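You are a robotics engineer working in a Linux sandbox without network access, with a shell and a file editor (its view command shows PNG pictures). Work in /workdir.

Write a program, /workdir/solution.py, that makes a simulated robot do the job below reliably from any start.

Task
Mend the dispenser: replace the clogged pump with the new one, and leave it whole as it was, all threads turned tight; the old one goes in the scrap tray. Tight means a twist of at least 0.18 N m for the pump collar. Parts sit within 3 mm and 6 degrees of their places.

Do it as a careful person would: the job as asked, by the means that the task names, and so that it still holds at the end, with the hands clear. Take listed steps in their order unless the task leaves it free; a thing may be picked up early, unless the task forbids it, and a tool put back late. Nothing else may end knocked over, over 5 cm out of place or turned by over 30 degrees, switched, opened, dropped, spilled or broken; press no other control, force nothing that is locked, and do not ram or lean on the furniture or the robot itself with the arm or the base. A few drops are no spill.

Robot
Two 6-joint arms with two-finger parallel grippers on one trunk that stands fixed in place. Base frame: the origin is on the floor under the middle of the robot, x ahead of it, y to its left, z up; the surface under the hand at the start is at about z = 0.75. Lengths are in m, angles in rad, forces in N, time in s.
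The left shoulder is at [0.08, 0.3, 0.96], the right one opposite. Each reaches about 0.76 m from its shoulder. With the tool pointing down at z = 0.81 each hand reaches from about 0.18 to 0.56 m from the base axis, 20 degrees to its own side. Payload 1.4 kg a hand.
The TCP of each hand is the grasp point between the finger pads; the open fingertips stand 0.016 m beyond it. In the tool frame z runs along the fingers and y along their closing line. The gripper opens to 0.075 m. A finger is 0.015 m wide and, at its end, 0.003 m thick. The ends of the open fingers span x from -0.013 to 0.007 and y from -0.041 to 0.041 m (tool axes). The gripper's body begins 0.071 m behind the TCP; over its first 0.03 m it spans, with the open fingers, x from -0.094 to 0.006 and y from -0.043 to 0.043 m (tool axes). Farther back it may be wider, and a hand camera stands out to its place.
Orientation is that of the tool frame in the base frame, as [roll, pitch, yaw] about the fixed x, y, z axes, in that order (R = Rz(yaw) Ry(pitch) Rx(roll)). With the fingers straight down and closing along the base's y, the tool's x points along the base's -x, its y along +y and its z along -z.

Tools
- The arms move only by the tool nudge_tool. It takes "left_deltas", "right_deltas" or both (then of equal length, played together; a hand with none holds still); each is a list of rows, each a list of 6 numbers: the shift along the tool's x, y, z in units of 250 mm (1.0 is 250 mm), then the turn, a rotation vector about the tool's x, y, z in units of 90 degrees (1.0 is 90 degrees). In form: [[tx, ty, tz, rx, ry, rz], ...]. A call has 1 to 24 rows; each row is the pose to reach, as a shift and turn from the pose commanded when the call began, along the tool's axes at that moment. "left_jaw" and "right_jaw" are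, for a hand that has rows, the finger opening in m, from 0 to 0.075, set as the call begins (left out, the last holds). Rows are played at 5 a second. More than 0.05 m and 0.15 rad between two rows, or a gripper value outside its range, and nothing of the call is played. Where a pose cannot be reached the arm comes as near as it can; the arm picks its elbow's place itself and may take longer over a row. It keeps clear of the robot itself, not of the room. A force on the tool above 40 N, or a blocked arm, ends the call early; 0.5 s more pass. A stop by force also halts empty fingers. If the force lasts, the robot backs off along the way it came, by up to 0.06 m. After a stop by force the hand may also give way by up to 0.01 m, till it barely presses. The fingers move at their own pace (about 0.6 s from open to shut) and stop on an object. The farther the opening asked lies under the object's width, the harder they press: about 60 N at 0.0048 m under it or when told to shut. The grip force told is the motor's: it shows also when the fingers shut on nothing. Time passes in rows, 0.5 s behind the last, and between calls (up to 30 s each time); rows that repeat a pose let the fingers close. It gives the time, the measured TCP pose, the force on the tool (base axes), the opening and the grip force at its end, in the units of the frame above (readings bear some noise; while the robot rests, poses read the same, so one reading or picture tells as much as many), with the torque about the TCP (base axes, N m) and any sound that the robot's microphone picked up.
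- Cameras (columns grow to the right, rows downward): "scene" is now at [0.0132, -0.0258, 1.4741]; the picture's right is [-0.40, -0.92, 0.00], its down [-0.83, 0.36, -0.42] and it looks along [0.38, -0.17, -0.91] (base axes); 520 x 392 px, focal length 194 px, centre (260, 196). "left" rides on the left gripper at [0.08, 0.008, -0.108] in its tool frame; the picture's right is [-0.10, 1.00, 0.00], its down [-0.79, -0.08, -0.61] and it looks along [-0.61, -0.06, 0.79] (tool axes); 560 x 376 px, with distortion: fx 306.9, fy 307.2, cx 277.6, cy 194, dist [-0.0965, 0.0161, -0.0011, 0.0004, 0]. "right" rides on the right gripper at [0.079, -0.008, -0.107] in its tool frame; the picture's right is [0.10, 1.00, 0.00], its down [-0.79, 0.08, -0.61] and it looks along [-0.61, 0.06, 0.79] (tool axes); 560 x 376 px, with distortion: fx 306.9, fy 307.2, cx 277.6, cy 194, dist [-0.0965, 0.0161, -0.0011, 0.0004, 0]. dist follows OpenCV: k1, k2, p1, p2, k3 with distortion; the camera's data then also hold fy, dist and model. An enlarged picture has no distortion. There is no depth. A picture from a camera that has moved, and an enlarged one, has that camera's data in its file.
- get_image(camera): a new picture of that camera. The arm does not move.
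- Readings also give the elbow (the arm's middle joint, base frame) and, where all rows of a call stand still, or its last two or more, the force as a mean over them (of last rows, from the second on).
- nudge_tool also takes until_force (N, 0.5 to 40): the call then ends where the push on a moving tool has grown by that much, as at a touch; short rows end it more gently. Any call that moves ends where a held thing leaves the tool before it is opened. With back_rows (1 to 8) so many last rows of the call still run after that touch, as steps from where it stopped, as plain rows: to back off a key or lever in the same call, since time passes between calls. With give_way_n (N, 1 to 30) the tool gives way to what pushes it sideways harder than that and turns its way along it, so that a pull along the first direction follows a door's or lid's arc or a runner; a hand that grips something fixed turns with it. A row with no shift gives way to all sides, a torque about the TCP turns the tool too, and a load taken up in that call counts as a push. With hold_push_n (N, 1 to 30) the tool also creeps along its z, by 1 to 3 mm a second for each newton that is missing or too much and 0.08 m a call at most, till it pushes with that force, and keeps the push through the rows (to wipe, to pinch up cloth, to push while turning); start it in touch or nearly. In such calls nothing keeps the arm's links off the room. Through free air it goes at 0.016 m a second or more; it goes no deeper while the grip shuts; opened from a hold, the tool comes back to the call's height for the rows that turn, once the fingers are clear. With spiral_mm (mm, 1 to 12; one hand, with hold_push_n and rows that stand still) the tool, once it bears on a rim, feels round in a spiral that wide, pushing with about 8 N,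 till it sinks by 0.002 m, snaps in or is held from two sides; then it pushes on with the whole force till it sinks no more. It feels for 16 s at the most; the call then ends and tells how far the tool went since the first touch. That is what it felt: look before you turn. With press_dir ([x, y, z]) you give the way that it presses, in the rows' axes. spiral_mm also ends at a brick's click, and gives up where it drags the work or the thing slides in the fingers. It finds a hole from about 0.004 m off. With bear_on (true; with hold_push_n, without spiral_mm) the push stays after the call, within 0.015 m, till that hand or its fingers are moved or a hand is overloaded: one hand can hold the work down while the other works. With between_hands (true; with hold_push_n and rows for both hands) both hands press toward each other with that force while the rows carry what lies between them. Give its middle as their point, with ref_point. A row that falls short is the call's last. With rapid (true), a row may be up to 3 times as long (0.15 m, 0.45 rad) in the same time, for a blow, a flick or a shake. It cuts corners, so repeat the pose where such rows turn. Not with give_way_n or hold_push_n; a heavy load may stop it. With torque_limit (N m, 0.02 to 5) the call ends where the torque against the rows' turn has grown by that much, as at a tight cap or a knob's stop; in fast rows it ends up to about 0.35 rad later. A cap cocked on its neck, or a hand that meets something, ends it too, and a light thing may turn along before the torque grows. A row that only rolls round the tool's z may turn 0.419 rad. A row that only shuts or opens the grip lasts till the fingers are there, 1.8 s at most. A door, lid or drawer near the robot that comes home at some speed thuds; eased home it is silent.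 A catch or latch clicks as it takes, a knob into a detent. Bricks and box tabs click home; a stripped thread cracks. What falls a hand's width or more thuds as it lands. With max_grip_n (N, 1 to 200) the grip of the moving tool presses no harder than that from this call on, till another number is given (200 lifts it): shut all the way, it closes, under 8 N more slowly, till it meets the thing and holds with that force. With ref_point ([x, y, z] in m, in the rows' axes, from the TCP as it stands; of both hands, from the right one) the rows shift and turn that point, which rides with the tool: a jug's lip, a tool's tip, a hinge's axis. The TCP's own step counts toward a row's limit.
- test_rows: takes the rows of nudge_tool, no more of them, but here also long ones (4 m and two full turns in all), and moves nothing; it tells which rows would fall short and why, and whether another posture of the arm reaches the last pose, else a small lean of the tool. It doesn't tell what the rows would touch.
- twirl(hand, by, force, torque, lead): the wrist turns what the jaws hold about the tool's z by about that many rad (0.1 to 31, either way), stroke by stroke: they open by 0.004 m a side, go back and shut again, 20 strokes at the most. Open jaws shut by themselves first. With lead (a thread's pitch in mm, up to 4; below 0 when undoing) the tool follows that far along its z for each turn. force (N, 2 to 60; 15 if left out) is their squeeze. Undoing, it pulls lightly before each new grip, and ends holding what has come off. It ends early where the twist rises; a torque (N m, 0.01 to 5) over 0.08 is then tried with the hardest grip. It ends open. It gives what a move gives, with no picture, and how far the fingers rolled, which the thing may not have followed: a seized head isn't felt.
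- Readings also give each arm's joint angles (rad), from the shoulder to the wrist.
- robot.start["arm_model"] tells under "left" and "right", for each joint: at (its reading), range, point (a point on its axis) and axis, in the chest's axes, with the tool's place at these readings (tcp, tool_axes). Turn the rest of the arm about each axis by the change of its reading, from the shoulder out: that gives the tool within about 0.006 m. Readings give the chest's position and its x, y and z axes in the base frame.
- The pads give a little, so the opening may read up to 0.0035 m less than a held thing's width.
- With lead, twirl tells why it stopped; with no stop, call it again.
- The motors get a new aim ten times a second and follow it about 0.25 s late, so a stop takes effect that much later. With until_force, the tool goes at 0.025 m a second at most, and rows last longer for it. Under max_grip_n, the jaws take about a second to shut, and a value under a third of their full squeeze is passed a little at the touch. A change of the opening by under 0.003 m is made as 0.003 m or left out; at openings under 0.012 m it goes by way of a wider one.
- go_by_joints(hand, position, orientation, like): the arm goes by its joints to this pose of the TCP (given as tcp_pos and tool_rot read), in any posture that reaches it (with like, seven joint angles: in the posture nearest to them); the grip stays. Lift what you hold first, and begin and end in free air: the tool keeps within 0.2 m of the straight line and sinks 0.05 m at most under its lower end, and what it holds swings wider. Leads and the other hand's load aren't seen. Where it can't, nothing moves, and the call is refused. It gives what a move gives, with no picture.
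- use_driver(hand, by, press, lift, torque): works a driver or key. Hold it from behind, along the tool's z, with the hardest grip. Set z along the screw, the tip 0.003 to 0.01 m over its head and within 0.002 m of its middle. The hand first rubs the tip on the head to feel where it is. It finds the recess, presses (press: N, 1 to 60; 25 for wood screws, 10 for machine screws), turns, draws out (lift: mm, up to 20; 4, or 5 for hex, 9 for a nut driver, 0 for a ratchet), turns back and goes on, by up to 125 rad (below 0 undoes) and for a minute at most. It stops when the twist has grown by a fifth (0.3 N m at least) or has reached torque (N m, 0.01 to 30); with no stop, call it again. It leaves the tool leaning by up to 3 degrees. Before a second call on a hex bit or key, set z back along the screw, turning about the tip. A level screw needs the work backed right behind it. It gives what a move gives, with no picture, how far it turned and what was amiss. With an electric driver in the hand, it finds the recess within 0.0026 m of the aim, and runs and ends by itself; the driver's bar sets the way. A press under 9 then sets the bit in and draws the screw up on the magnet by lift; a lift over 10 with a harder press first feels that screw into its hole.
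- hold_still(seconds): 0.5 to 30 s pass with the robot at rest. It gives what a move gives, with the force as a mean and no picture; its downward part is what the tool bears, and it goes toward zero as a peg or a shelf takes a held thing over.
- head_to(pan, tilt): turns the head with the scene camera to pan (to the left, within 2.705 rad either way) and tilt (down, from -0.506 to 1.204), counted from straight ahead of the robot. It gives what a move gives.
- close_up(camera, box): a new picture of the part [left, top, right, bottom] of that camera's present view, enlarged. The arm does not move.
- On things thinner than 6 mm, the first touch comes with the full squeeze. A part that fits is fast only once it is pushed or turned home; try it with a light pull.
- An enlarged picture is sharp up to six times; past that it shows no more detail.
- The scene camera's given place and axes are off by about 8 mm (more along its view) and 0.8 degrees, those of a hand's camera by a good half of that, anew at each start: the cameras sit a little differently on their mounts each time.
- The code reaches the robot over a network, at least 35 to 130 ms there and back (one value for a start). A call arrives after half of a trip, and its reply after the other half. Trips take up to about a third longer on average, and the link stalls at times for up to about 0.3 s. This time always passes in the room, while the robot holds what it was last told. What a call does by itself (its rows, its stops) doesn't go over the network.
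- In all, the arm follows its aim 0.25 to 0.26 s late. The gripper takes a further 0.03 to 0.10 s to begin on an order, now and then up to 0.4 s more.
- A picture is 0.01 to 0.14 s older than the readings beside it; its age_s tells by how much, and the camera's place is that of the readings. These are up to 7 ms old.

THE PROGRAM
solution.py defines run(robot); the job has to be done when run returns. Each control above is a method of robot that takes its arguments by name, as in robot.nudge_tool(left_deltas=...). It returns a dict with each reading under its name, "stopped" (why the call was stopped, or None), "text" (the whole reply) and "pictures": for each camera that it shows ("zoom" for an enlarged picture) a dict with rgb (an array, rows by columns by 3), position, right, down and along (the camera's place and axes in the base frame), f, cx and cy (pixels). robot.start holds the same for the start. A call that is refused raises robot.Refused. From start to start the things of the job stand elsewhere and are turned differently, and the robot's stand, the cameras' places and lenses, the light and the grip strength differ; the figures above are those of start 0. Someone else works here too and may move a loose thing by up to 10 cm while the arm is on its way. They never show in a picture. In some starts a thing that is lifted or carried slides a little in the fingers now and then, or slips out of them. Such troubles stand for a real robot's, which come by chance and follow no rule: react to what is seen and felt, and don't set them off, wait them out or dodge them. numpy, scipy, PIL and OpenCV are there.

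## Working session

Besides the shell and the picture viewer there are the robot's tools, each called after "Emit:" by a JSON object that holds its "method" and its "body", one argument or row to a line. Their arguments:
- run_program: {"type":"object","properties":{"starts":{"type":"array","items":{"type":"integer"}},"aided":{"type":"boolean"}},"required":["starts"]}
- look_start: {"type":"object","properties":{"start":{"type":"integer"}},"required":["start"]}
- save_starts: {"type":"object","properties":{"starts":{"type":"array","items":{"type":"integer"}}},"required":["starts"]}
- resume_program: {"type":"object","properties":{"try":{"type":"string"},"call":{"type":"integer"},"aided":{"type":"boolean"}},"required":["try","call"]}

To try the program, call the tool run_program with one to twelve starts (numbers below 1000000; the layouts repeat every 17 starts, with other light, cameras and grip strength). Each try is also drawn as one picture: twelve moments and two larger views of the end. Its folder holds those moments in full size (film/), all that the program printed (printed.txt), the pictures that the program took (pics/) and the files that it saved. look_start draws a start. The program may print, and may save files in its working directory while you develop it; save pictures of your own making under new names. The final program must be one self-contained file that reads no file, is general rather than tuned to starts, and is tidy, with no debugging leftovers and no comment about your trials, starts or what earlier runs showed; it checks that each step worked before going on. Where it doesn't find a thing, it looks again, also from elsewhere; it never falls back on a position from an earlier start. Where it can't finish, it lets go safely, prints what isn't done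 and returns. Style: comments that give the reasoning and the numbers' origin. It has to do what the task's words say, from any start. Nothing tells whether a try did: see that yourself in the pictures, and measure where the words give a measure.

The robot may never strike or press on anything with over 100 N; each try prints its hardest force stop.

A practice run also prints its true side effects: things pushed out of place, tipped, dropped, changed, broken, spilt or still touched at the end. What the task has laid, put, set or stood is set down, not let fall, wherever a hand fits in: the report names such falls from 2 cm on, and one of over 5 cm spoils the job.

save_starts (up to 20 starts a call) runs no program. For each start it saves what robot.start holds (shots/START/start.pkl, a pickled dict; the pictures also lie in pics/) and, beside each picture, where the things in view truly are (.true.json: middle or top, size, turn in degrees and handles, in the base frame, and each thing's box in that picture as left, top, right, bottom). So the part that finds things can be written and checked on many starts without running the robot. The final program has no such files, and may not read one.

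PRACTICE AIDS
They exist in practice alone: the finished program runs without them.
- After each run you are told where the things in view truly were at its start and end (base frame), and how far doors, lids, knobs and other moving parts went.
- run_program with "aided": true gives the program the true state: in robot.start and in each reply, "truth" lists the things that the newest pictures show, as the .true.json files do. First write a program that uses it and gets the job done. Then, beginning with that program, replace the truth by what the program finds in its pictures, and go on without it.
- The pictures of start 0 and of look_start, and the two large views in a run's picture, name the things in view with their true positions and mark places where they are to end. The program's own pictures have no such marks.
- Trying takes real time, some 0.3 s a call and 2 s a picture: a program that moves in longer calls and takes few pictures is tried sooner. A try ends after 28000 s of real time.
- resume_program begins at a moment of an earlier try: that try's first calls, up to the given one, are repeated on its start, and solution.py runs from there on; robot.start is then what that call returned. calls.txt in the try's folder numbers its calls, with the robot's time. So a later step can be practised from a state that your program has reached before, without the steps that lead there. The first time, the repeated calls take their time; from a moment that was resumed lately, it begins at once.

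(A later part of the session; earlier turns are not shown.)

```bash
cd /workdir; cat src/70_scout* src/80_handler*
```

```text
# ------------------------------------------------------------------- scout

def novelty(heading, tried):
    """A cost for looking in much the same direction as before."""
    return sum(0.01 * (1 + np.cos(heading - old)) ** 2 for old in tried)


class Scout(Rig):
    """The robot's eyes."""

    SEEN = 0.42  # share of an outline that lies on edges; where the thing isn't, chance gives up to 0.3
    SURE = 0.62  # below this, a wider search may well find a better place

    def __init__(self, robot):
        super().__init__(robot)
        self.astray = {"scrap", "spares", "bottle"}  # things that have to be looked for
        self.lenses = {camera: View(picture) for camera, picture in robot.start["pictures"].items()}

    def whole_picture(self, camera):
        return self.world.note_view(camera, View(self.call("get_image", camera=camera)["pictures"][camera]))

    def picture(self, camera, points, margin):
        """A picture, enlarged to some points of the room and `margin` metres round them."""
        lens, points = self.lenses[camera], apply(inv(self.world.camera(camera)), points)
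        pixels, pad = lens.pixels(points), lens.f * margin / max(points[:, 2].min(), 0.05)
        low, high = np.clip([pixels.min(0) - pad, pixels.max(0) + pad], 0, lens.size)
        size = lens.size * np.clip(((high - low) / lens.size).max(), 1 / 6 if camera == "scene" else 1 / 3, 1)
        if size[0] > 0.85 * lens.size[0]:
            return self.whole_picture(camera)
        corner = np.clip((low + high - size) / 2, 0, lens.size - size)
        box = [int(v) for v in np.r_[corner, corner + size]]
        return self.world.note_view(camera, View(self.call("close_up", camera=camera, box=box)["pictures"]["zoom"]))

    def see(self, camera, *names, around=None, margin=0.012):
        """Looks at things and all that is on them. Returns the fit if they are there, give or take a little.

        around: points to enlarge the picture to, if not to all of these things."""
        world = self.world
        roots = list(dict.fromkeys(map(world.root, names)))
        names = [name for root in roots for name in world.family(root)]
        view = self.picture(camera, world.skin(*names) if around is None else around, margin)
        tries, known = [], world.P
        for far in (0.5 * MM, 4 * MM, 15 * MM):
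            world.P = known.copy()
            if camera in HANDS:  # the gears' play, and the picture's age
                world.loosen(camera + " rest", min(far, 3 * MM) * np.repeat([1, 4], 3))
            for root in roots:
                world.shake(root, far)
            fit, basis = world.match(camera, view, names)
            if len(tries) < 2 or fit.found > self.SURE:  # so wide a search always finds something
                tries.append((fit.score - 3 * len(tries), world.P, fit, basis))
            if min(fit.share[root] for root in roots) > self.SURE:
                break
        _, world.P, fit, basis = max(tries, key=lambda entry: entry[0])
        if fit.found < self.SEEN or fit.score < 6:
            world.P = known
            return None
        world.accept(fit, basis)
        return fit

    def must_see(self, camera, name, *more, **options):
        """As see; the second picture, if one is needed, is a wider one."""
        fit = self.see(camera, name, *more, **options) or self.see(camera, name, *more, margin=0.04)
        if not fit:
            if self.world.parent(self.world.root(name)) is None:
                self.astray.add(self.world.root(name))
            raise Trouble(f"the {name} is not where it was")
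        return fit

    def choose(self, camera, name, suspects, least=SEEN):
        """Tries a thing in several places. Keeps the best and returns its frame, if one is good.

        suspects: (picture, parent, frame, doubt) of each."""
        world, tries = self.world, []
        with world.supposing():
            for view, *place in suspects:
                world.put(name, *place)
                fit, basis = world.match(camera, view, world.family(world.root(name)))
                if min(fit.found, fit.share[name]) > least and fit.gain[name] > 6:
                    tries.append((fit.gain[name] - 0.5 * fit.z @ fit.z, place, fit, basis))
        if not tries:
            return None
        _, place, fit, basis = max(tries, key=lambda entry: entry[0])
        world.put(name, *place)
        world.accept(fit, basis)
        self.astray.discard(name)
        return place[1]

    def table_picture(self):
        """The part of the table that the hands reach, and a little more."""
        self.call("head_to", pan=0, tilt=1.1)
        self.whole_picture("scene")  # for where the camera is now
        return self.picture("scene", lattice([0.17, 0.7], [-0.62, 0.56], [TABLE_Z]).reshape(-1, 3), 0)

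    def on_table(self, camera, overview, name):
        """Suspects for a lost thing, picked by colour, each place in a picture that is enlarged to it."""
        world, places = self.world, []
        if SHAPES[name][0].colour:
            for T in likely_places(overview, world.camera(camera), name):
                if name == "bottle":  # of a square's four like turns, the last known one is kept
                    off = yaw_of(world.pose(name)) - yaw_of(T)
                    T = T @ spin(off - wrap(off, np.pi / 2))
                places.append([T @ spin(turn * DEG) for turn in range(-45, 45, 15)])  # a fit mends 8 degrees
        else:
            places = self.space.patches(camera, overview, name)
        for frames in places:
            view = self.picture(camera, skin([(solid, T) for T in frames for solid in SHAPES[name]]), 0.04)
            # The height is left loose at first: an outline that is 1 % too large would put it 7 mm too near.
            yield from ((view, None, T, doubt(10, 5, 0.5, 8)) for T in frames)

    def fallen_back(self, camera, name):
        """Suspects for a part that may have dropped onto the bottle or into the block that it was over."""
        world, last = self.world, self.world.pose(name)
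        for parent, z in (("bottle", SEAT.get(name)), ("spares", SPARE_SEAT if name == "new pump" else None)):
            if z and norm((last - world.pose(parent))[:2, 3]) < 0.04:
                view = self.picture(camera, world.skin(*world.family(parent)), 0.03)
                turn = spin(yaw_of(last) - yaw_of(world.pose(parent)))
                yield from ((view, parent, shift(z=z + more) @ turn, doubt(1, 3, 3, 5)) for more in (0, 0.01))

    def in_scrap(self, camera):
        """Suspects for the old pump in the scrap tray."""
        view = self.picture(camera, self.world.skin("scrap"), 0.01)
        return [(view, "scrap", lying_in_scrap(0, 0, turn * DEG), np.array([2 * MM, 0.018, 0.018, 8 * DEG, DEG, DEG]))
                for turn in range(0, 360, 15)]

    def locate(self, camera, overview, name):
        """Looks for a lost thing wherever it may be. Tells whether it was found."""
        suspects = [*self.on_table(camera, overview, name), *self.fallen_back(camera, name)]
        T = self.choose(camera, name, suspects + (self.in_scrap(camera) if name == "old pump" else []))
        if T is not None and self.world.parent(name) is None:
            self.world.loosen(name, doubt(3, 3, 0, 2))
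            self.world.rests(name, T)
        return T is not None

    def lookouts(self, place):
        """Takes a hand, high over all things, to one side of a place after the other. Yields the hand."""
        tried = [bearing(place)]  # the head's camera has looked that way
        for _ in range(3):
            options = [(novelty(heading, tried), (hand, tool([*(place - distance * toward(heading))[:2], 1.05], heading, lean)))
                       for hand in HANDS if not self.world.held(hand) for heading in np.arange(0, 360, 15) * DEG
                       for distance, lean in ((0.11, 0), (0.2, 15 * DEG), (0.3, 25 * DEG))]
            hand, goal = best(options, lambda option: self.space.room(option[0], option[1:], 0.075), 0,
                              "there is no other side to look from")
            tried.append(angles_of(goal)[0])
            self.travel(hand, goal, jaw=0.075)
            yield hand



# ----------------------------------------------------------------- handler

# The jaws' opening on the way in and out, what they read on the thing (m), and their squeeze (N).
Grip = namedtuple("Grip", "opening width force")
GRIPS = {"bottle": Grip(0.075, 0.0575, 40), "cover": Grip(0.066, 0.052, 30), "head": Grip(0.04, 0.021, 25),
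         "collar": Grip(0.048, 0.037, 45), "old pump": Grip(0.024, 0.007, 15), "new pump": Grip(0.024, 0.007, 15)}
BOTTLE_WEIGHT = 4.5  # N; the parts weigh next to nothing


def grip_frame(name, T, heading, lean):
    """The tool frame for taking a thing that stands at T. The fingertips reach 16 mm past the TCP."""
    if name == "bottle":  # high enough for the camera to clear the table, short enough to clear the cover
        up, short = 76, 12 + 0.6 * (78 - lean / DEG)
    elif "pump" in name:  # by the stem, with the fingers' lowest corner 3 mm over the boss
        up, short = 118 + 16 * np.cos(lean) + 6 * np.sin(lean), 6.4 * np.sin(lean)
    else:  # the small parts as low as leaves 4 mm under the fingertips
        up, short = 72 if name == "cover" else 20, 0.25 * max(lean / DEG - 22, 0)
    return tool(apply(T, up * MM * UP) - short * MM * toward(heading), heading, lean)


def ways_to_take(name, T, anyhow):
    """(cost, heading, lean) of the grips on a thing that stands at T.

    anyhow: also those that serve only to get a part out of a tight place."""
    round_about = [(0, heading * DEG) for heading in range(0, 360, 15)]
    if name == "bottle":  # by its flat sides
        headings, leans = [(0, yaw_of(T) + k * np.pi / 2) for k in range(4)], (78, 68, 58)
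    elif name == "head":  # with the nozzle between the fingers
        # Toward the camera it stands clear of them; the other way it has room only within 15 degrees.
        headings = [(abs(off) * 0.15 * MM, yaw_of(T) + (end + off) * DEG)
                    for end, offs in ((90, range(-36, 37, 12)), (-90, (-12, 0, 12))) for off in offs]
        leans = 12, 22, 0
    else:
        # At 12 degrees an upright push runs through the wrist, so the soft joints don't tilt the hand.
        # The collar is taken square for the wrist to roll it, the old pump from the side to be laid down.
        headings = round_about
        leans = {"cover": (12, 22), "collar": (0, 8), "old pump": (70, 62), "new pump": (20, 30, 40, 50)}[name]
    if anyhow:
        leans = 12, 24, 0, 36, -12, 46, -24
    return [(cost + k * 3 * MM, heading, lean * DEG) for cost, heading in headings for k, lean in enumerate(leans)]


class Handler(Scout):
    """Takes things, carries them and sets them down."""

    def __init__(self, robot):
        super().__init__(robot)
        self.fingers_at = dict.fromkeys(HANDS)  # the thing that is between a hand's fingers, gripped or not

    def rest(self, hand):
        """To the side and up, where the hand hides nothing of the table from the scene camera."""
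        side = 1 if hand == "left" else -1
        if self.fingers_at[hand] and self.world.held(hand) in (None, "bottle"):
            raise Trouble(f"the {hand} hand is not clear of the {self.fingers_at[hand]}")
        self.travel(hand, tool([0.26, 0.42 * side, 1.0], 30 * DEG * side, 25 * DEG))

    def awkward(self, hand, T):
        """A small cost for headings that take the wrist from its middle."""
        return 2 * MM * abs(wrap(angles_of(T)[0] - self.world.chains[hand].ahead(T[:3, 3])))

    def grip_room(self, hand, name, goal, lift=0.02):
        """The room for going in to a grip, for lifting from there, and for the camera to see it."""
        frames, skip = [goal, back(goal, 0.035), shift(z=lift) @ goal], self.world.family(self.world.root(name))
        room = self.space.sight(hand, goal, skip) + 5 * MM
        if name == "bottle":  # far out, the arm can't be wound up enough to lift it
            room = min(room, self.WIND_UP - BOTTLE_WEIGHT * self.world.chains[hand].softness(frames[2]))
        return room if room < 0 else min(room, self.space.room(hand, frames, GRIPS[name].opening, skip))

    def choose_grip(self, hands, name, ends=(), anyhow=False):
        """The roomiest (hand, tool frame, end) for a thing.

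        ends: (cost, frame) pairs; the grip must also serve with the thing at one of these."""
        T, lift, options = self.world.pose(name), self.way_up(name), []
        for hand in (hand for hand in hands if not self.world.held(hand)):
            for cost, heading, lean in ways_to_take(name, T, anyhow):
                goal = grip_frame(name, T, heading, lean)
                options += [(cost + more + self.awkward(hand, goal) + self.awkward(hand, end @ inv(T) @ goal),
                             (hand, goal, end)) for more, end in ends or [(0, T)]]

        def worth(option):
            hand, goal, end = option
            room = self.grip_room(hand, name, goal, lift)
            return min(room, self.grip_room(hand, name, end @ inv(T) @ goal)) if ends and room > 0 else room

        return best(options, worth, 0, f"there is no room to take the {name}")

    def stance(self, hand, goal, opening, distance):
        """A frame about so far before a grip, from which the camera sees the thing."""
        heading, lean, _ = angles_of(goal)
        options = [(abs(more) * 0.15 * MM + 0.02 * abs(1 - part),
                    back(tool(goal[:3, 3], heading, lean + more * DEG), part * distance))
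                   for more in (0, -12, 12, -24, 24, -36) for part in (1, 0.75, 2)]
        return best(options, lambda T: self.space.room(hand, [T], opening), -3 * MM, f"the {hand} hand has no way in")

    def take(self, hand, name, goal):
        """Shuts the jaws on a thing, going in by stages and looking at each."""
        world, grip = self.world, GRIPS[name]
        on_it = inv(world.pose(name)) @ goal
        goal = lambda: world.pose(name) @ on_it
        family = world.family(world.root(name))
        if norm(world.place(hand) - goal()[:3, 3]) > 0.075:
            self.travel(hand, self.stance(hand, goal(), grip.opening, 0.1), jaw=grip.opening)
            self.must_see(hand, name, margin=0.035)
        self.travel(hand, self.stance(hand, goal(), grip.opening, 0.045), jaw=grip.opening, pace=0.015)
        self.must_see(hand, name)
        self.move(hand, back(goal(), 0.03), pace=0.01)
        self.see(hand, name, around=world.skin(name))
        self.settle(hand, back(goal(), 0.028), 1.5 * MM)
        if self.space.room(hand, [goal()], grip.opening, family) < -3 * MM:
            raise Trouble(f"there is no room at the {name}")
        self.fingers_at[hand] = name
        self.move(hand, goal(), pace=0.008)
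        self.see(hand, name, around=world.skin(name))
        self.settle(hand, goal())
        self.shut(hand, name)

    def shut(self, hand, name, force=None):
        grip = GRIPS[name]
        if abs(self.jaws(hand, 0, force or grip.force) - grip.width) > 2.5 * MM:
            raise Trouble(f"the jaws read {self.world.width(hand) / MM:.0f} mm on the {name}")

    def weight(self, hand):
        return -BOTTLE_WEIGHT * UP * (self.world.held(hand) == "bottle")

    def feel(self, hand):
        """Checks by the opening that the hand still has what it took."""
        name = self.world.held(hand)
        if name and self.world.width(hand) < GRIPS[name].width - 3.5 * MM:
            self.world.rehang(name, None)
            self.astray.add(name)
            raise Trouble(f"the {name} slipped out of the {hand} hand")

    def inspect(self, hand):
        """Checks that the hand still has what it took, and sees how that lies in the fingers."""
        self.feel(hand)
        world, name = self.world, self.world.held(hand)
        fit = self.see(hand, name)
        if not fit or fit.found < self.SURE:  # it may have swung between the pads
            view, T = self.picture(hand, world.skin(name), 0.04), world.between(hand, name)
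            swung = [(view, hand, tip(angle * DEG) @ T, doubt(3, 3, 6, 2)) for angle in range(-90, 91, 15) if angle]
            if self.choose(hand, name, swung, self.SURE) is None and not fit:
                self.must_see(hand, name)

    def holding(self, hand, T):
        """The tool frame that brings what the hand holds to T."""
        return T @ inv(self.world.between(hand, self.world.held(hand)))

    def facing(self, hand, T, heading):
        """T turned about the upright so that, with the held thing there, the hand has this heading."""
        turn = heading - angles_of(self.holding(hand, T))[0]
        return frame(rotation(turn * UP) @ T[:3, :3], T[:3, 3])

    def way_up(self, name):
        """How far a thing has to rise to be clear of what it sits in or on."""
        world = self.world
        own, others = world.skin(name), world.skin(*set(world.things) - set(world.family(name)))
        foot = own[own[:, 2].argmin()]
        near = norm(others[:, :2] - world.place(name)[:2]) < norm(own[:, :2] - world.place(name)[:2]).max() + 5 * MM
        return max(others[near, 2].max(initial=0) + 0.012 - foot[2], 0.02)

    def lift(self, hand, start=None):
        """Lifts the held thing clear, up the vertical through the tool frame `start`."""
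        now = self.world.pose(hand)
        start = now if start is None else shift(z=now[2, 3] - start[2, 3]) @ start
        self.move(hand, start, shift(z=self.way_up(self.world.held(hand))) @ start, load=self.weight(hand), pace=0.01)
        self.inspect(hand)

    def bring(self, hand, T, pace=0.03):
        """Carries the held thing to T."""
        self.travel(hand, self.holding(hand, T), load=self.weight(hand), pace=pace)
        self.inspect(hand)
        self.settle(hand, self.holding(hand, T), 2 * MM)

    def open(self, hand, onto=None, load=FREE):
        """Unwinds the soft joints first, or the hand would spring as it lets go. onto: what gets the held thing."""
        with suppress(Trouble):
            self.bear(hand, load)
        if self.world.held(hand):
            self.world.rehang(self.world.held(hand), onto)
        self.jaws(hand, GRIPS[self.fingers_at[hand]].opening)
        self.world.loosen(hand + " rest", doubt(1, 1, 0.4, 0.4))

    def back_off(self, hand):
        self.move(hand, back(self.world.pose(hand), 0.04), load=FREE, pace=0.01)
        self.fingers_at[hand] = None

    def set_down(self, hand, T):
        """Sets the held thing on the table at T."""
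        name = self.world.held(hand)
        self.bring(hand, shift(z=0.015) @ T, pace=0.015 if name == "bottle" else 0.03)
        if abs(self.lower(hand, self.holding(hand, T))) > 0.008:
            raise Trouble(f"the {name} does not rest on the table")
        self.feel(hand)
        self.open(hand)
        self.world.rests(name, T)
        self.see(hand, name)
        self.back_off(hand)
        self.must_see(hand, name)
```

```bash
cd /workdir; cat src/85_mender* src/90_run*
```

```text
# ------------------------------------------------------------------ mender

class Mender(Handler):
    """The job. The right hand steadies the bottle from the side, the left one works from above.

    What is still to do follows from where each part is, so after any trouble
    the robot can stand back, look at the table anew and go on."""

    STACK = "new pump", "collar", "head", "cover"
    PITCH, THREAD = 0.003, 0.009  # m that the collar rises in a turn, and in all till it is free
    # N m as read. The wrist's friction reads up to 0.15, so at TIGHT the collar has 0.3 and more.
    BITES, TIGHT = 0.17, 0.45
    # Heights (m) of a part's foot over the bottle's at which it is lined up:
    # just clear of what it goes over or into, and just above the narrowest place.
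    GATES = {"new pump": (0.133, 0.075), "collar": (0.168, 0.131), "head": (0.165,), "cover": (0.175, 0.112)}

    def __init__(self, robot):
        super().__init__(robot)
        self.seats = {name: shift(z=z) for name, z in SEAT.items()}
        self.home, self.steadied, self.fitted, self.searches = None, False, set(), Counter()

    def on_bottle(self, name):
        return self.world.parent(name) == "bottle"

    def rise(self):
        """Straight up, as nothing is known yet of what stands round the hands."""
        for hand in HANDS:
            self.move(hand, tool(self.world.place(hand) + 0.085 * UP, 0, 12 * DEG), load=FREE)

    def survey(self):
        """Stands back and looks for what is not where it was: from the head, and else with the hands' cameras."""
        world = self.world
        for hand in HANDS:
            self.rest(hand)
        overview = self.table_picture()
        for name in world.things:
            if world.parent(name) is None and (name in self.astray or not self.see("scene", name)):
                self.astray.add(name)
                world.lose(name, world.pose(name))
        for name in [name for name in world.things if name in self.astray]:
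            self.searches[name] += 1  # if it is lost a second time, the head's camera may have erred
            if self.searches[name] % 2 and self.locate("scene", overview, name):
                continue
            found = any(self.locate(hand, self.whole_picture(hand), name) for hand in self.lookouts(world.place(name)))
            for hand in HANDS:
                self.rest(hand)
            if not (found or self.locate("scene", overview, name) or name == "old pump"):  # the rest can go on without it
                raise Trouble(f"the {name} is not to be seen")
        self.space.chart(overview)

    def proceed(self):
        world = self.world
        if world.parent("old pump") != "scrap" and "old pump" not in self.astray:
            for name in ("cover", "head", "collar"):
                if self.on_bottle(name):
                    self.take_off(name)
                if world.held("left") == name:
                    self.park("left")
            self.scrap_old_pump()
        for name in self.STACK:
            if name not in self.fitted:
                if name != "collar" or not self.on_bottle(name):
                    self.put_on(name)
                if name == "collar":
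                    self.screw_on()
                if name == "head":
                    self.aim_nozzle()
                self.check_seat(name)
        self.rest("left")
        self.release()
        if norm(untwist(inv(self.home) @ world.pose("bottle")) * np.repeat([1, 0.05], 3)) > 0.01:
            self.carry_home()
        for hand in HANDS:
            self.rest(hand)

    def withdraw(self):
        """Takes the hands off the work. They keep the parts that they carry."""
        self.steadied = False
        for hand in HANDS:
            with suppress(Trouble):
                self.feel(hand)
            with suppress(Trouble):
                if self.world.held(hand) == "bottle":
                    T = self.world.pose("bottle")
                    self.set_down(hand, standing(T[:3, 3], yaw_of(T)))
                elif self.world.held(hand):
                    self.lift(hand)
                elif self.fingers_at[hand]:
                    self.open(hand)
                    self.back_off(hand)
                # Up first, as something may now stand beside the hand.
                above = shift(z=0.06) @ self.world.pose(hand)
                if above[2, 3] < 0.95 and self.space.room(hand, [above], self.world.width(hand)) > 0:
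                    self.move(hand, above, load=FREE)
                self.rest(hand)

    def let_go(self, hand):
        """Puts down what a hand still has: properly if it can be, else as low as the hand gets where it is."""
        with suppress(Trouble):
            return self.park(hand)
        name = self.world.held(hand)
        if name:
            T = resting(name, self.world.pose(name))
            with suppress(Trouble):
                self.lower(hand, self.holding(hand, T))
            self.open(hand)
            self.back_off(hand)

    def work(self):
        """Goes on after each trouble, till the same one has come four times or there were twelve in all."""
        troubles = Counter()
        while max(troubles.values(), default=0) < 4 and sum(troubles.values()) < 12:
            try:
                if not troubles:
                    self.rise()
                self.survey()
                # A part that twice wouldn't go where it should is taken afresh.
                if max(troubles.values(), default=0) == 2 and self.world.held("left") in ("cover", "head", "collar"):
                    self.park("left")
                self.proceed()
                break
            except Trouble as trouble:
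                print(f"{trouble}; looking again")
                troubles[str(trouble)] += 1
                self.withdraw()
        for hand in filter(self.world.held, HANDS):
            with suppress(Trouble):
                self.let_go(hand)
                self.rest(hand)
        undone = [f"the {name} is not fitted" for name in self.STACK if name not in self.fitted]
        if self.world.parent("old pump") != "scrap":
            undone.append("the old pump was not seen in the scrap tray")
        print("not done: " + "; ".join(undone) if undone else "the dispenser is mended")

    # The bottle

    def holder(self, T, heading):
        """The steadying grip: the fingertips end short of the bottle's middle, out of the left hand's way."""
        return shift(*-0.011 * toward(heading)) @ grip_frame("bottle", T, heading, 78 * DEG)

    def work_spot(self, clear_of=None):
        """Where the bottle should stand for both hands to work on it, turned to the holder's heading there."""
        world, space = self.world, self.space
        now, family = world.pose("bottle"), world.family("bottle")
        # Both arms are at their ease a little left of the middle, with the holder pointing away from its shoulder.
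        cost = lambda xy, heading: 0.06 * norm(np.subtract(xy, (0.35, 0.07))) + 0.015 * abs(wrap(heading - 35 * DEG))
        options = [(cost(xy, heading), standing(xy, heading)) for heading in np.arange(20, 55, 7.5) * DEG
                   for xy in lattice(np.arange(0.33, 0.44, 0.01), np.arange(-0.02, 0.2, 0.015)).reshape(-1, 2)]
        stay = 0.006 if self.home is None else 0.02  # what it is worth not to carry it, and not to carry it again
        options += [(cost(now[:2, 3], yaw_of(T)) - stay, T) for T in (now @ spin(k * np.pi / 2) for k in range(4))]
        if clear_of:
            options = [(cost, T) for cost, T in options if norm(T[:3, 3] - world.place(clear_of)) > 0.1]
        obstacles = space.obstacles([*family, *HANDS])

        def worth(T):
            room = min(space.read_map(space.to_edge, T[:3, 3]) - 0.045,
                       space.gap(apply(T, SHAPES["bottle"][0].skin), obstacles))
            ahead = world.chains["left"].ahead(T[:3, 3])
            needs = [("left", tool(apply(T, [0, 0, z]), ahead + 30 * DEG, lean * DEG)) for z, lean in ((0.19, 0), (0.27, 25))]
            for hand, pose in needs + [("right", back(self.holder(T, yaw_of(T)), way)) for way in (0, 0.035)]:
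                if room > 0:
                    room = min(room, space.room(hand, [pose], 0.075, [*family, *HANDS]))
            return room

        return best(options, worth, 0, "there is no place where both hands can work on the bottle")

    def take_bottle(self, hand, goal):
        self.take(hand, "bottle", goal)
        if self.home is None:
            self.home = self.world.pose("bottle")
        self.world.gripped(hand, "bottle")

    def carry_bottle(self, ends):
        """Takes the bottle to one of some (cost, frame) places, with whichever hand can."""
        hand, goal, end = self.choose_grip(HANDS, "bottle", ends)
        self.take_bottle(hand, goal)
        self.lift(hand)
        self.set_down(hand, end)
        if hand == "left":
            self.rest(hand)

    def carry_to(self, spot):
        self.carry_bottle([(0, spot @ spin(k * np.pi / 2)) for k in range(4)])

    def carry_home(self):
        """Back to where it stood; if the hand has no room there, well within the 5 cm and 30 degrees allowed."""
        offsets = [np.zeros(3)] + [0.02 * toward(angle) for angle in np.arange(0, 360, 60) * DEG]
        self.carry_bottle([(norm(offset) + 0.06 * abs(turn), shift(*offset) @ self.home @ spin(turn))
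                           for offset in offsets for turn in (0, -14 * DEG, 14 * DEG)])

    def steady(self):
        """The right hand holds the bottle at the work spot."""
        if self.steadied:
            return
        world, spot = self.world, self.work_spot()
        if norm(spot[:3, 3] - world.place("bottle")) > MM or abs(wrap(yaw_of(spot) - yaw_of(world.pose("bottle")), np.pi / 2)) > DEG:
            self.carry_to(spot)
        T = world.pose("bottle")
        self.take_bottle("right", self.holder(T, yaw_of(spot) + wrap(yaw_of(T) - yaw_of(spot), np.pi / 2)))
        self.steadied = True
        # About 5 N, with its own weight, keep it down when parts are pulled off.
        self.bear("right", 0.8 * self.WIND_UP / world.chains["right"].softness(world.pose("right")) * UP)
        world.rests("bottle", standing(T[:3, 3]))
        world.loosen("right rest", doubt(2, 2, 1, 1))
        self.must_see("right", "bottle")

    def release(self):
        if self.steadied:
            self.steadied = False
            self.open("right")
            self.back_off("right")

    # Taking apart

    def pull(self, most):
        """Pulls the left hand up, ever harder up to `most` newtons. Tells whether it came away."""
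        start = self.world.pose("left")
        for force in range(3, most + 1, 3):
            self.move("left", shift(z=2 * MM) @ start, load=-force * UP, pace=0.008)
            if self.world.place("left")[2] > start[2, 3] + 0.007:
                return True
        self.bear("left", FREE)
        return False

    def find_nozzle(self):
        """Looks at the head, from other sides if need be, till it is plain where its nozzle points."""
        world, tried = self.world, []
        for _ in range(4):
            T = world.pose("head")
            if tried or norm(world.place("left") - T[:3, 3]) > 0.09:
                options = [(self.awkward("left", goal) + novelty(heading, tried), goal)
                           for heading in np.arange(0, 360, 15) * DEG for goal in [grip_frame("head", T, heading, 12 * DEG)]]
                goal = best(options, lambda goal: self.grip_room("left", "head", back(goal, 0.03)))
                self.travel("left", self.stance("left", goal, GRIPS["head"].opening, 0.06), jaw=GRIPS["head"].opening)
                self.must_see("left", "head", margin=0.035)
            tried.append(angles_of(world.pose("left"))[0])
            view = self.must_see("left", "head", around=world.skin("head"), margin=0.02).view
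            turn = nozzle_turn(view, inv(world.camera("left")) @ world.pose("head"))
            if turn is not None:
                world.rehang("head", world.parent("head"), turn)
                return
        raise Trouble("the head's nozzle is not to be seen")

    def take_off(self, name):
        world = self.world
        self.steady()
        if name == "collar":
            return self.unscrew()
        if name == "head":  # it turns at a touch, but its place is with the nozzle over a side of the bottle
            self.find_nozzle()
            turn = yaw_of(world.between("bottle", "head"))
            self.seats["head"] = shift(z=SEAT["head"]) @ spin(turn - wrap(turn, np.pi / 2))
        self.take("left", name, self.choose_grip(["left"], name)[1])
        world.gripped("left", name)
        start = world.pose("left")
        if not self.pull(21):
            world.rehang(name, "bottle")
            raise Trouble(f"the {name} does not come off")
        self.lift("left", start)

    def over_bottle(self, z, heading):
        """The frame on the bottle's axis for what the left hand holds, with the hand at this heading."""
        return self.facing("left", self.world.pose("bottle") @ shift(z=z), heading)

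    def park(self, hand):
        """Stands the held part on the table, near the bottle and on the side where the left hand works."""
        world, space, name = self.world, self.space, self.world.held(hand)
        bottle, radius = world.place("bottle"), SHAPES[name][0].points[:, 0].max()
        places = lattice(np.arange(0.25, 0.52, 0.015), np.arange(-0.1, 0.55, 0.015)).reshape(-1, 2)
        places = places[(space.read_map(space.to_edge, places) > radius + 0.02) & ("pump" not in name)]
        # The cover is tall, so it goes farther off and leaves the near room to the others.
        liked = bottle[:2] + ([0, 0.27] if name == "cover" else [0, 0.14])
        options = [(0.05 * norm(xy - liked) + 0.02 * (xy[1] < bottle[1] + 0.06) + 2 * MM * abs(off),
                    (xy, world.chains[hand].ahead(xy) + off))
                   for xy in places if norm(xy - world.chains["left"].base[:2]) < 0.46  # its reach, pointing down
                   for off in np.arange(-80, 81, 20) * DEG]
        obstacles, load = space.obstacles([hand, name]), SHAPES[name][0].skin
        frame_of = lambda option: self.facing(hand, standing(option[0]), option[1])

        def worth(option):
            room = space.gap(load + [*option[0], TABLE_Z], obstacles) - 0.015
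            return room if room < 0 else min(room, self.grip_room(hand, name, self.holding(hand, frame_of(option)), 0.06))

        self.set_down(hand, frame_of(best(options, worth, 0, f"there is no room to put the {name} down")))

    def scrap_old_pump(self):
        world = self.world
        if world.held("right") != "old pump":
            self.rest("left")
            self.release()
            self.pick("right", "old pump", self.choose_grip(["right"], "old pump")[1])

        def lying(place, z=0.0):
            """The pump in the tray, on its flange and the end of its tube, the hand on top but for a roll."""
            x, y, turn, roll = place
            pump = shift(z=z) @ world.pose("scrap") @ lying_in_scrap(x, y, turn)
            fingers = world.between("old pump", "right")[:3, 2]
            return pump @ spin(roll - bearing(fingers))

        # The tray's floor is 183 by 113 mm: these places leave 10 mm or more round the pump.
        places = [(x, y, end + skew * DEG, roll * DEG) for x in (-0.012, 0, 0.012) for end in (0, np.pi)
                  for y, skew in ((0, 0), (0, 15), (0, -15), (0, 30), (0, -30), (0.022, 0), (-0.022, 0))
                  for roll in (0, -15, 15)]
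        hand_at = lambda place, z=0.0: self.holding("right", lying(place, z))
        options = [(np.abs([x, y, wrap(turn, np.pi), roll]) @ [0.15, 0.1, 0.005, 0.02]
                    + self.awkward("right", hand_at((x, y, turn, roll))), (x, y, turn, roll))
                   for x, y, turn, roll in places]
        worth = lambda place: self.space.room("right", [hand_at(place, z) for z in (0.012, 0.06)],
                                              GRIPS["old pump"].opening, ["scrap"])
        place = best(options, worth, -3 * MM, "the scrap tray is out of reach")
        self.bring("right", lying(place, 0.06))
        self.must_see("right", "scrap", margin=0.03)
        self.bring("right", lying(place, 0.025))
        self.see("right", "scrap")
        if abs(self.lower("right", hand_at(place))) > 0.01:
            raise Trouble("the old pump does not rest in the scrap tray")
        self.feel("right")
        self.open("right", "scrap")
        self.back_off("right")
        self.move("right", back(world.pose("right"), 0.03))
        if self.choose("right", "old pump", self.in_scrap("right")) is None:
            world.rehang("old pump", None)
            self.astray.add("old pump")
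            raise Trouble("the old pump is not to be seen in the scrap tray")

    # The collar's thread

    def at_collar(self, heading):
        return grip_frame("collar", self.world.pose("collar"), heading, 0)

    def stroke(self):
        """The headings between which the left hand can turn the collar without meeting the right one."""
        ahead = self.world.chains["left"].ahead(self.world.place("collar"))
        headings = ahead + np.arange(-120, 121, 5) * DEG
        rooms = np.array([self.space.room("left", [self.at_collar(heading)], GRIPS["collar"].opening,
                                          self.world.family("bottle")) for heading in headings])
        runs = np.cumsum(rooms < min(4 * MM, rooms.max() / 2))
        free = headings[runs == runs[rooms.argmax()]][1:]
        if len(free) < 6:
            raise Trouble("there is no room to turn the collar")
        return free[0], free[-1]

    def regrip(self, heading, force=None):
        self.open("left")
        self.move("left", self.at_collar(heading), load=FREE)
        self.see("left", "collar", around=self.world.skin("collar"), margin=0.03)
        self.settle("left", self.at_collar(heading), 1.5 * MM)
        self.shut("left", "collar", force)

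    def wind(self, angle):
        """Takes in that the collar was turned by this much, to the left."""
        parent, T = self.world.things["collar"]
        self.world.things["collar"] = parent, shift(z=self.PITCH * angle / (2 * np.pi)) @ T
        self.world.loosen("collar", doubt(0, 0.4, 0, 0))

    def unscrew(self):
        first, last = self.stroke()
        self.take("left", "collar", self.at_collar(first))
        for _ in range(int(5 * 2 * np.pi / (last - first))):  # the thread has about three turns
            self.wind(last - first)
            self.move("left", self.at_collar(last))
            grip = self.world.between("left", "collar")
            if self.pull(6):
                self.world.put("collar", "left", grip, doubt(1.5, 2, 2, 1))
                self.world.gripped("left", "collar")
                return self.lift("left")
            self.regrip(first)
        raise Trouble("the collar does not come off")

    # Putting together

    def pick(self, hand, name, goal):
        self.take(hand, name, goal)
        self.world.gripped(hand, name)
        self.lift(hand)

    def repark(self, name):
        """Takes a part however it can be taken, and sets it where there is room."""
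        hand, goal, _ = self.choose_grip(HANDS, name, anyhow=True)
        self.pick(hand, name, goal)
        self.park(hand)
        self.rest(hand)

    def make_room(self, name):
        """One step toward a grip on a part that has come to a tight place: the holder, the part or its neighbour goes."""
        world = self.world
        self.rest("left")
        if self.steadied:
            self.release()
            return self.rest("right")
        try:
            self.repark(name)
        except NoRoom:
            others = [other for other in ("bottle", *self.STACK) if other != name and world.parent(other) is None]
            other = min(others, key=lambda other: norm(world.place(other) - world.place(name)))
            if world.held("left") or world.held("right") or norm(world.place(other) - world.place(name)) > 0.12:
                raise
            self.carry_to(self.work_spot(name)) if other == "bottle" else self.repark(other)

    def fetch(self, name):
        world, ends = self.world, []
        if name == "head":  # best so that it can go on with its nozzle as it was
            ends = [(0.01 * abs(turn), world.pose("bottle") @ self.seats[name] @ spin(turn))
                    for turn in np.arange(-180, 180, 45) * DEG]
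        for _ in range(4):
            try:
                if name == "head":
                    self.find_nozzle()
                return self.pick("left", name, self.choose_grip(["left"], name, ends)[1])
            except NoRoom:
                if world.held("left") or world.parent(name):
                    raise
                self.make_room(name)
        raise Trouble(f"the {name} can't be taken")

    def neck(self):
        """Points round the top of the dispenser."""
        return apply(self.world.pose("bottle"), lattice([-0.02, 0.02], [-0.02, 0.02], [0.095, 0.175]).reshape(-1, 3))

    def line_up(self, name):
        """Brings the held part down the bottle's axis to its last gate. Returns its frame by height."""
        world = self.world
        family = world.family("bottle")
        ahead = world.chains["left"].ahead(world.place("bottle"))
        # The head goes on with its nozzle as it was if there is room for that; else it is turned afterwards.
        liked = angles_of(self.holding("left", world.pose("bottle") @ self.seats[name]))[0] if name == "head" else ahead
        options = [(abs(off) * (0.015 if name == "head" else 0.002), liked + off) for off in np.arange(-180, 180, 10) * DEG]
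        heading = best(options, lambda heading: self.space.room("left", [
            self.holding("left", self.over_bottle(z, heading)) for z in (SEAT[name], self.GATES[name][0])
        ], GRIPS[name].opening, family))
        turn = yaw_of(inv(world.pose("bottle")) @ self.over_bottle(0, heading))
        at = lambda z: world.pose("bottle") @ shift(z=z) @ spin(turn) if name == "head" else self.over_bottle(z, heading)
        self.bring("left", at(self.GATES[name][0] + 0.008))
        for z in self.GATES[name]:
            self.move("left", self.holding("left", at(z + 0.004)), pace=0.008)
            for _ in range(2):
                for camera, margin in (("right", 0.015), ("left", 0.025)):
                    self.see(camera, name, "bottle", around=self.neck(), margin=margin)
                self.settle("left", self.holding("left", at(z)), 0.6 * MM)
        return at

    def put_on(self, name):
        world = self.world
        self.steady()
        if world.held("left") != name:
            self.fetch(name)
        if not self.steadied:
            self.rest("left")
            self.steady()
        at = self.line_up(name)
        z = SEAT[name] + self.THREAD * (name == "collar")
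        above = lambda: world.between("bottle", name)[2, 3] - z

        def press(force, T=np.eye(4)):
            with suppress(Trouble):  # a hard push may end as a blocked arm
                self.move("left", self.holding("left", at(z + above()) @ T), load=force * UP)

        self.lower("left", self.holding("left", at(z)))
        self.see("right", name, "bottle", around=self.neck())
        # Caught on a rim, it is wriggled under a light push, in a widening spiral.
        for k in range(12):
            if above() < 4 * MM:
                break
            press(4, frame(rotation((-1) ** k * 10 * DEG * UP), 0.3 * MM * k * toward(2.4 * k)))
        else:
            raise Trouble(f"the {name} does not go on")
        if name == "head":
            press(12)
        if name == "cover":  # it snaps home at 15 to 20 N, and pops off at a small pull
            self.heard = ""
            for force in range(12, 37, 4):
                press(force)
                if "snap" in self.heard:
                    break
        self.feel("left")
        self.open("left", "bottle", 2 * UP)
        if above() < 0:  # it can't be lower than its seat: the fingers have slid down on it
            world.put(name, "bottle", shift(z=z) @ spin(yaw_of(world.between("bottle", name))), world.SEATED)
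        self.back_off("left")
        if name == "cover" and self.heard.rfind("snap") <= self.heard.rfind("pop"):
            raise Trouble("the cover has not snapped home")

    def aim_nozzle(self):
        """Turns the head on its stem till the nozzle points as it did, to a third of the 6 degrees allowed."""
        world = self.world
        for left in range(3, -1, -1):
            self.find_nozzle()
            off = yaw_of(inv(self.seats["head"]) @ world.between("bottle", "head"))
            if abs(off) < (2 if left else 4) * DEG:
                return
            if left:
                end = world.pose("head") @ spin(-np.clip(off, -np.pi / 2, np.pi / 2))
                self.take("left", "head", self.choose_grip(["left"], "head", [(0, end)])[1])
                world.rehang("head", "left")
                self.move("left", self.holding("left", end))
                self.settle("left", self.holding("left", end))
                self.open("left", "bottle")
                self.back_off("left")
        raise Trouble("the nozzle does not point as it did")

    def check_seat(self, name):
        """Sees from two sides that a part fits the pictures better on its seat than 5 or 10 mm above it."""
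        world, scores, share = self.world, np.zeros(3), 0
        seat = shift(z=SEAT[name]) @ spin(yaw_of(world.between("bottle", name)))
        for camera in HANDS:
            self.see(camera, "bottle", around=self.neck())
            view, fits = self.picture(camera, self.neck(), 0.012), []
            with world.supposing():
                for z in (0, 5 * MM, 10 * MM):
                    world.put(name, "bottle", shift(z=z) @ seat, doubt(0.3, 0.5, 0.7, 1))
                    fits.append(world.match(camera, view, world.family("bottle"))[0])
            scores += [max(fit.score, 0) for fit in fits]
            share += fits[0].share[name] / 2
        if scores.argmax() > 0 or share < self.SEEN:
            raise Trouble(f"the {name} does not sit right")
        world.put(name, "bottle", self.seats[name], world.SEATED)
        self.fitted.add(name)

    def screw_on(self):
        """Turns the collar down in steps, small ones once it begins to bite, until the twist is well over 0.18 N m."""
        world = self.world
        self.steady()
        first, heading = stroke = self.stroke()
        self.take("left", "collar", self.at_collar(heading))
        twist = 0
        for _ in range(150):  # three turns take about 70 steps
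            step = 15 * DEG if twist < self.BITES else 4 * DEG
            if heading - step < first - 5 * DEG:
                heading = stroke[1]
                self.regrip(heading)
            heading -= step
            self.wind(-step)
            self.move("left", self.at_collar(heading), load=3 * UP)
            if abs(world.width("left") - GRIPS["collar"].width) > 2.5 * MM:
                raise Trouble("the fingers slid off the collar")
            twist = world.readings["left_moment"][2]
            if twist > self.BITES:
                twist = self.call("hold_still", seconds=1)["left_moment"][2]
                if twist > self.TIGHT:
                    break
        else:
            raise Trouble("the collar does not get tight")
        self.open("left")
        self.back_off("left")


def run(robot):
    Mender(robot).work()
```

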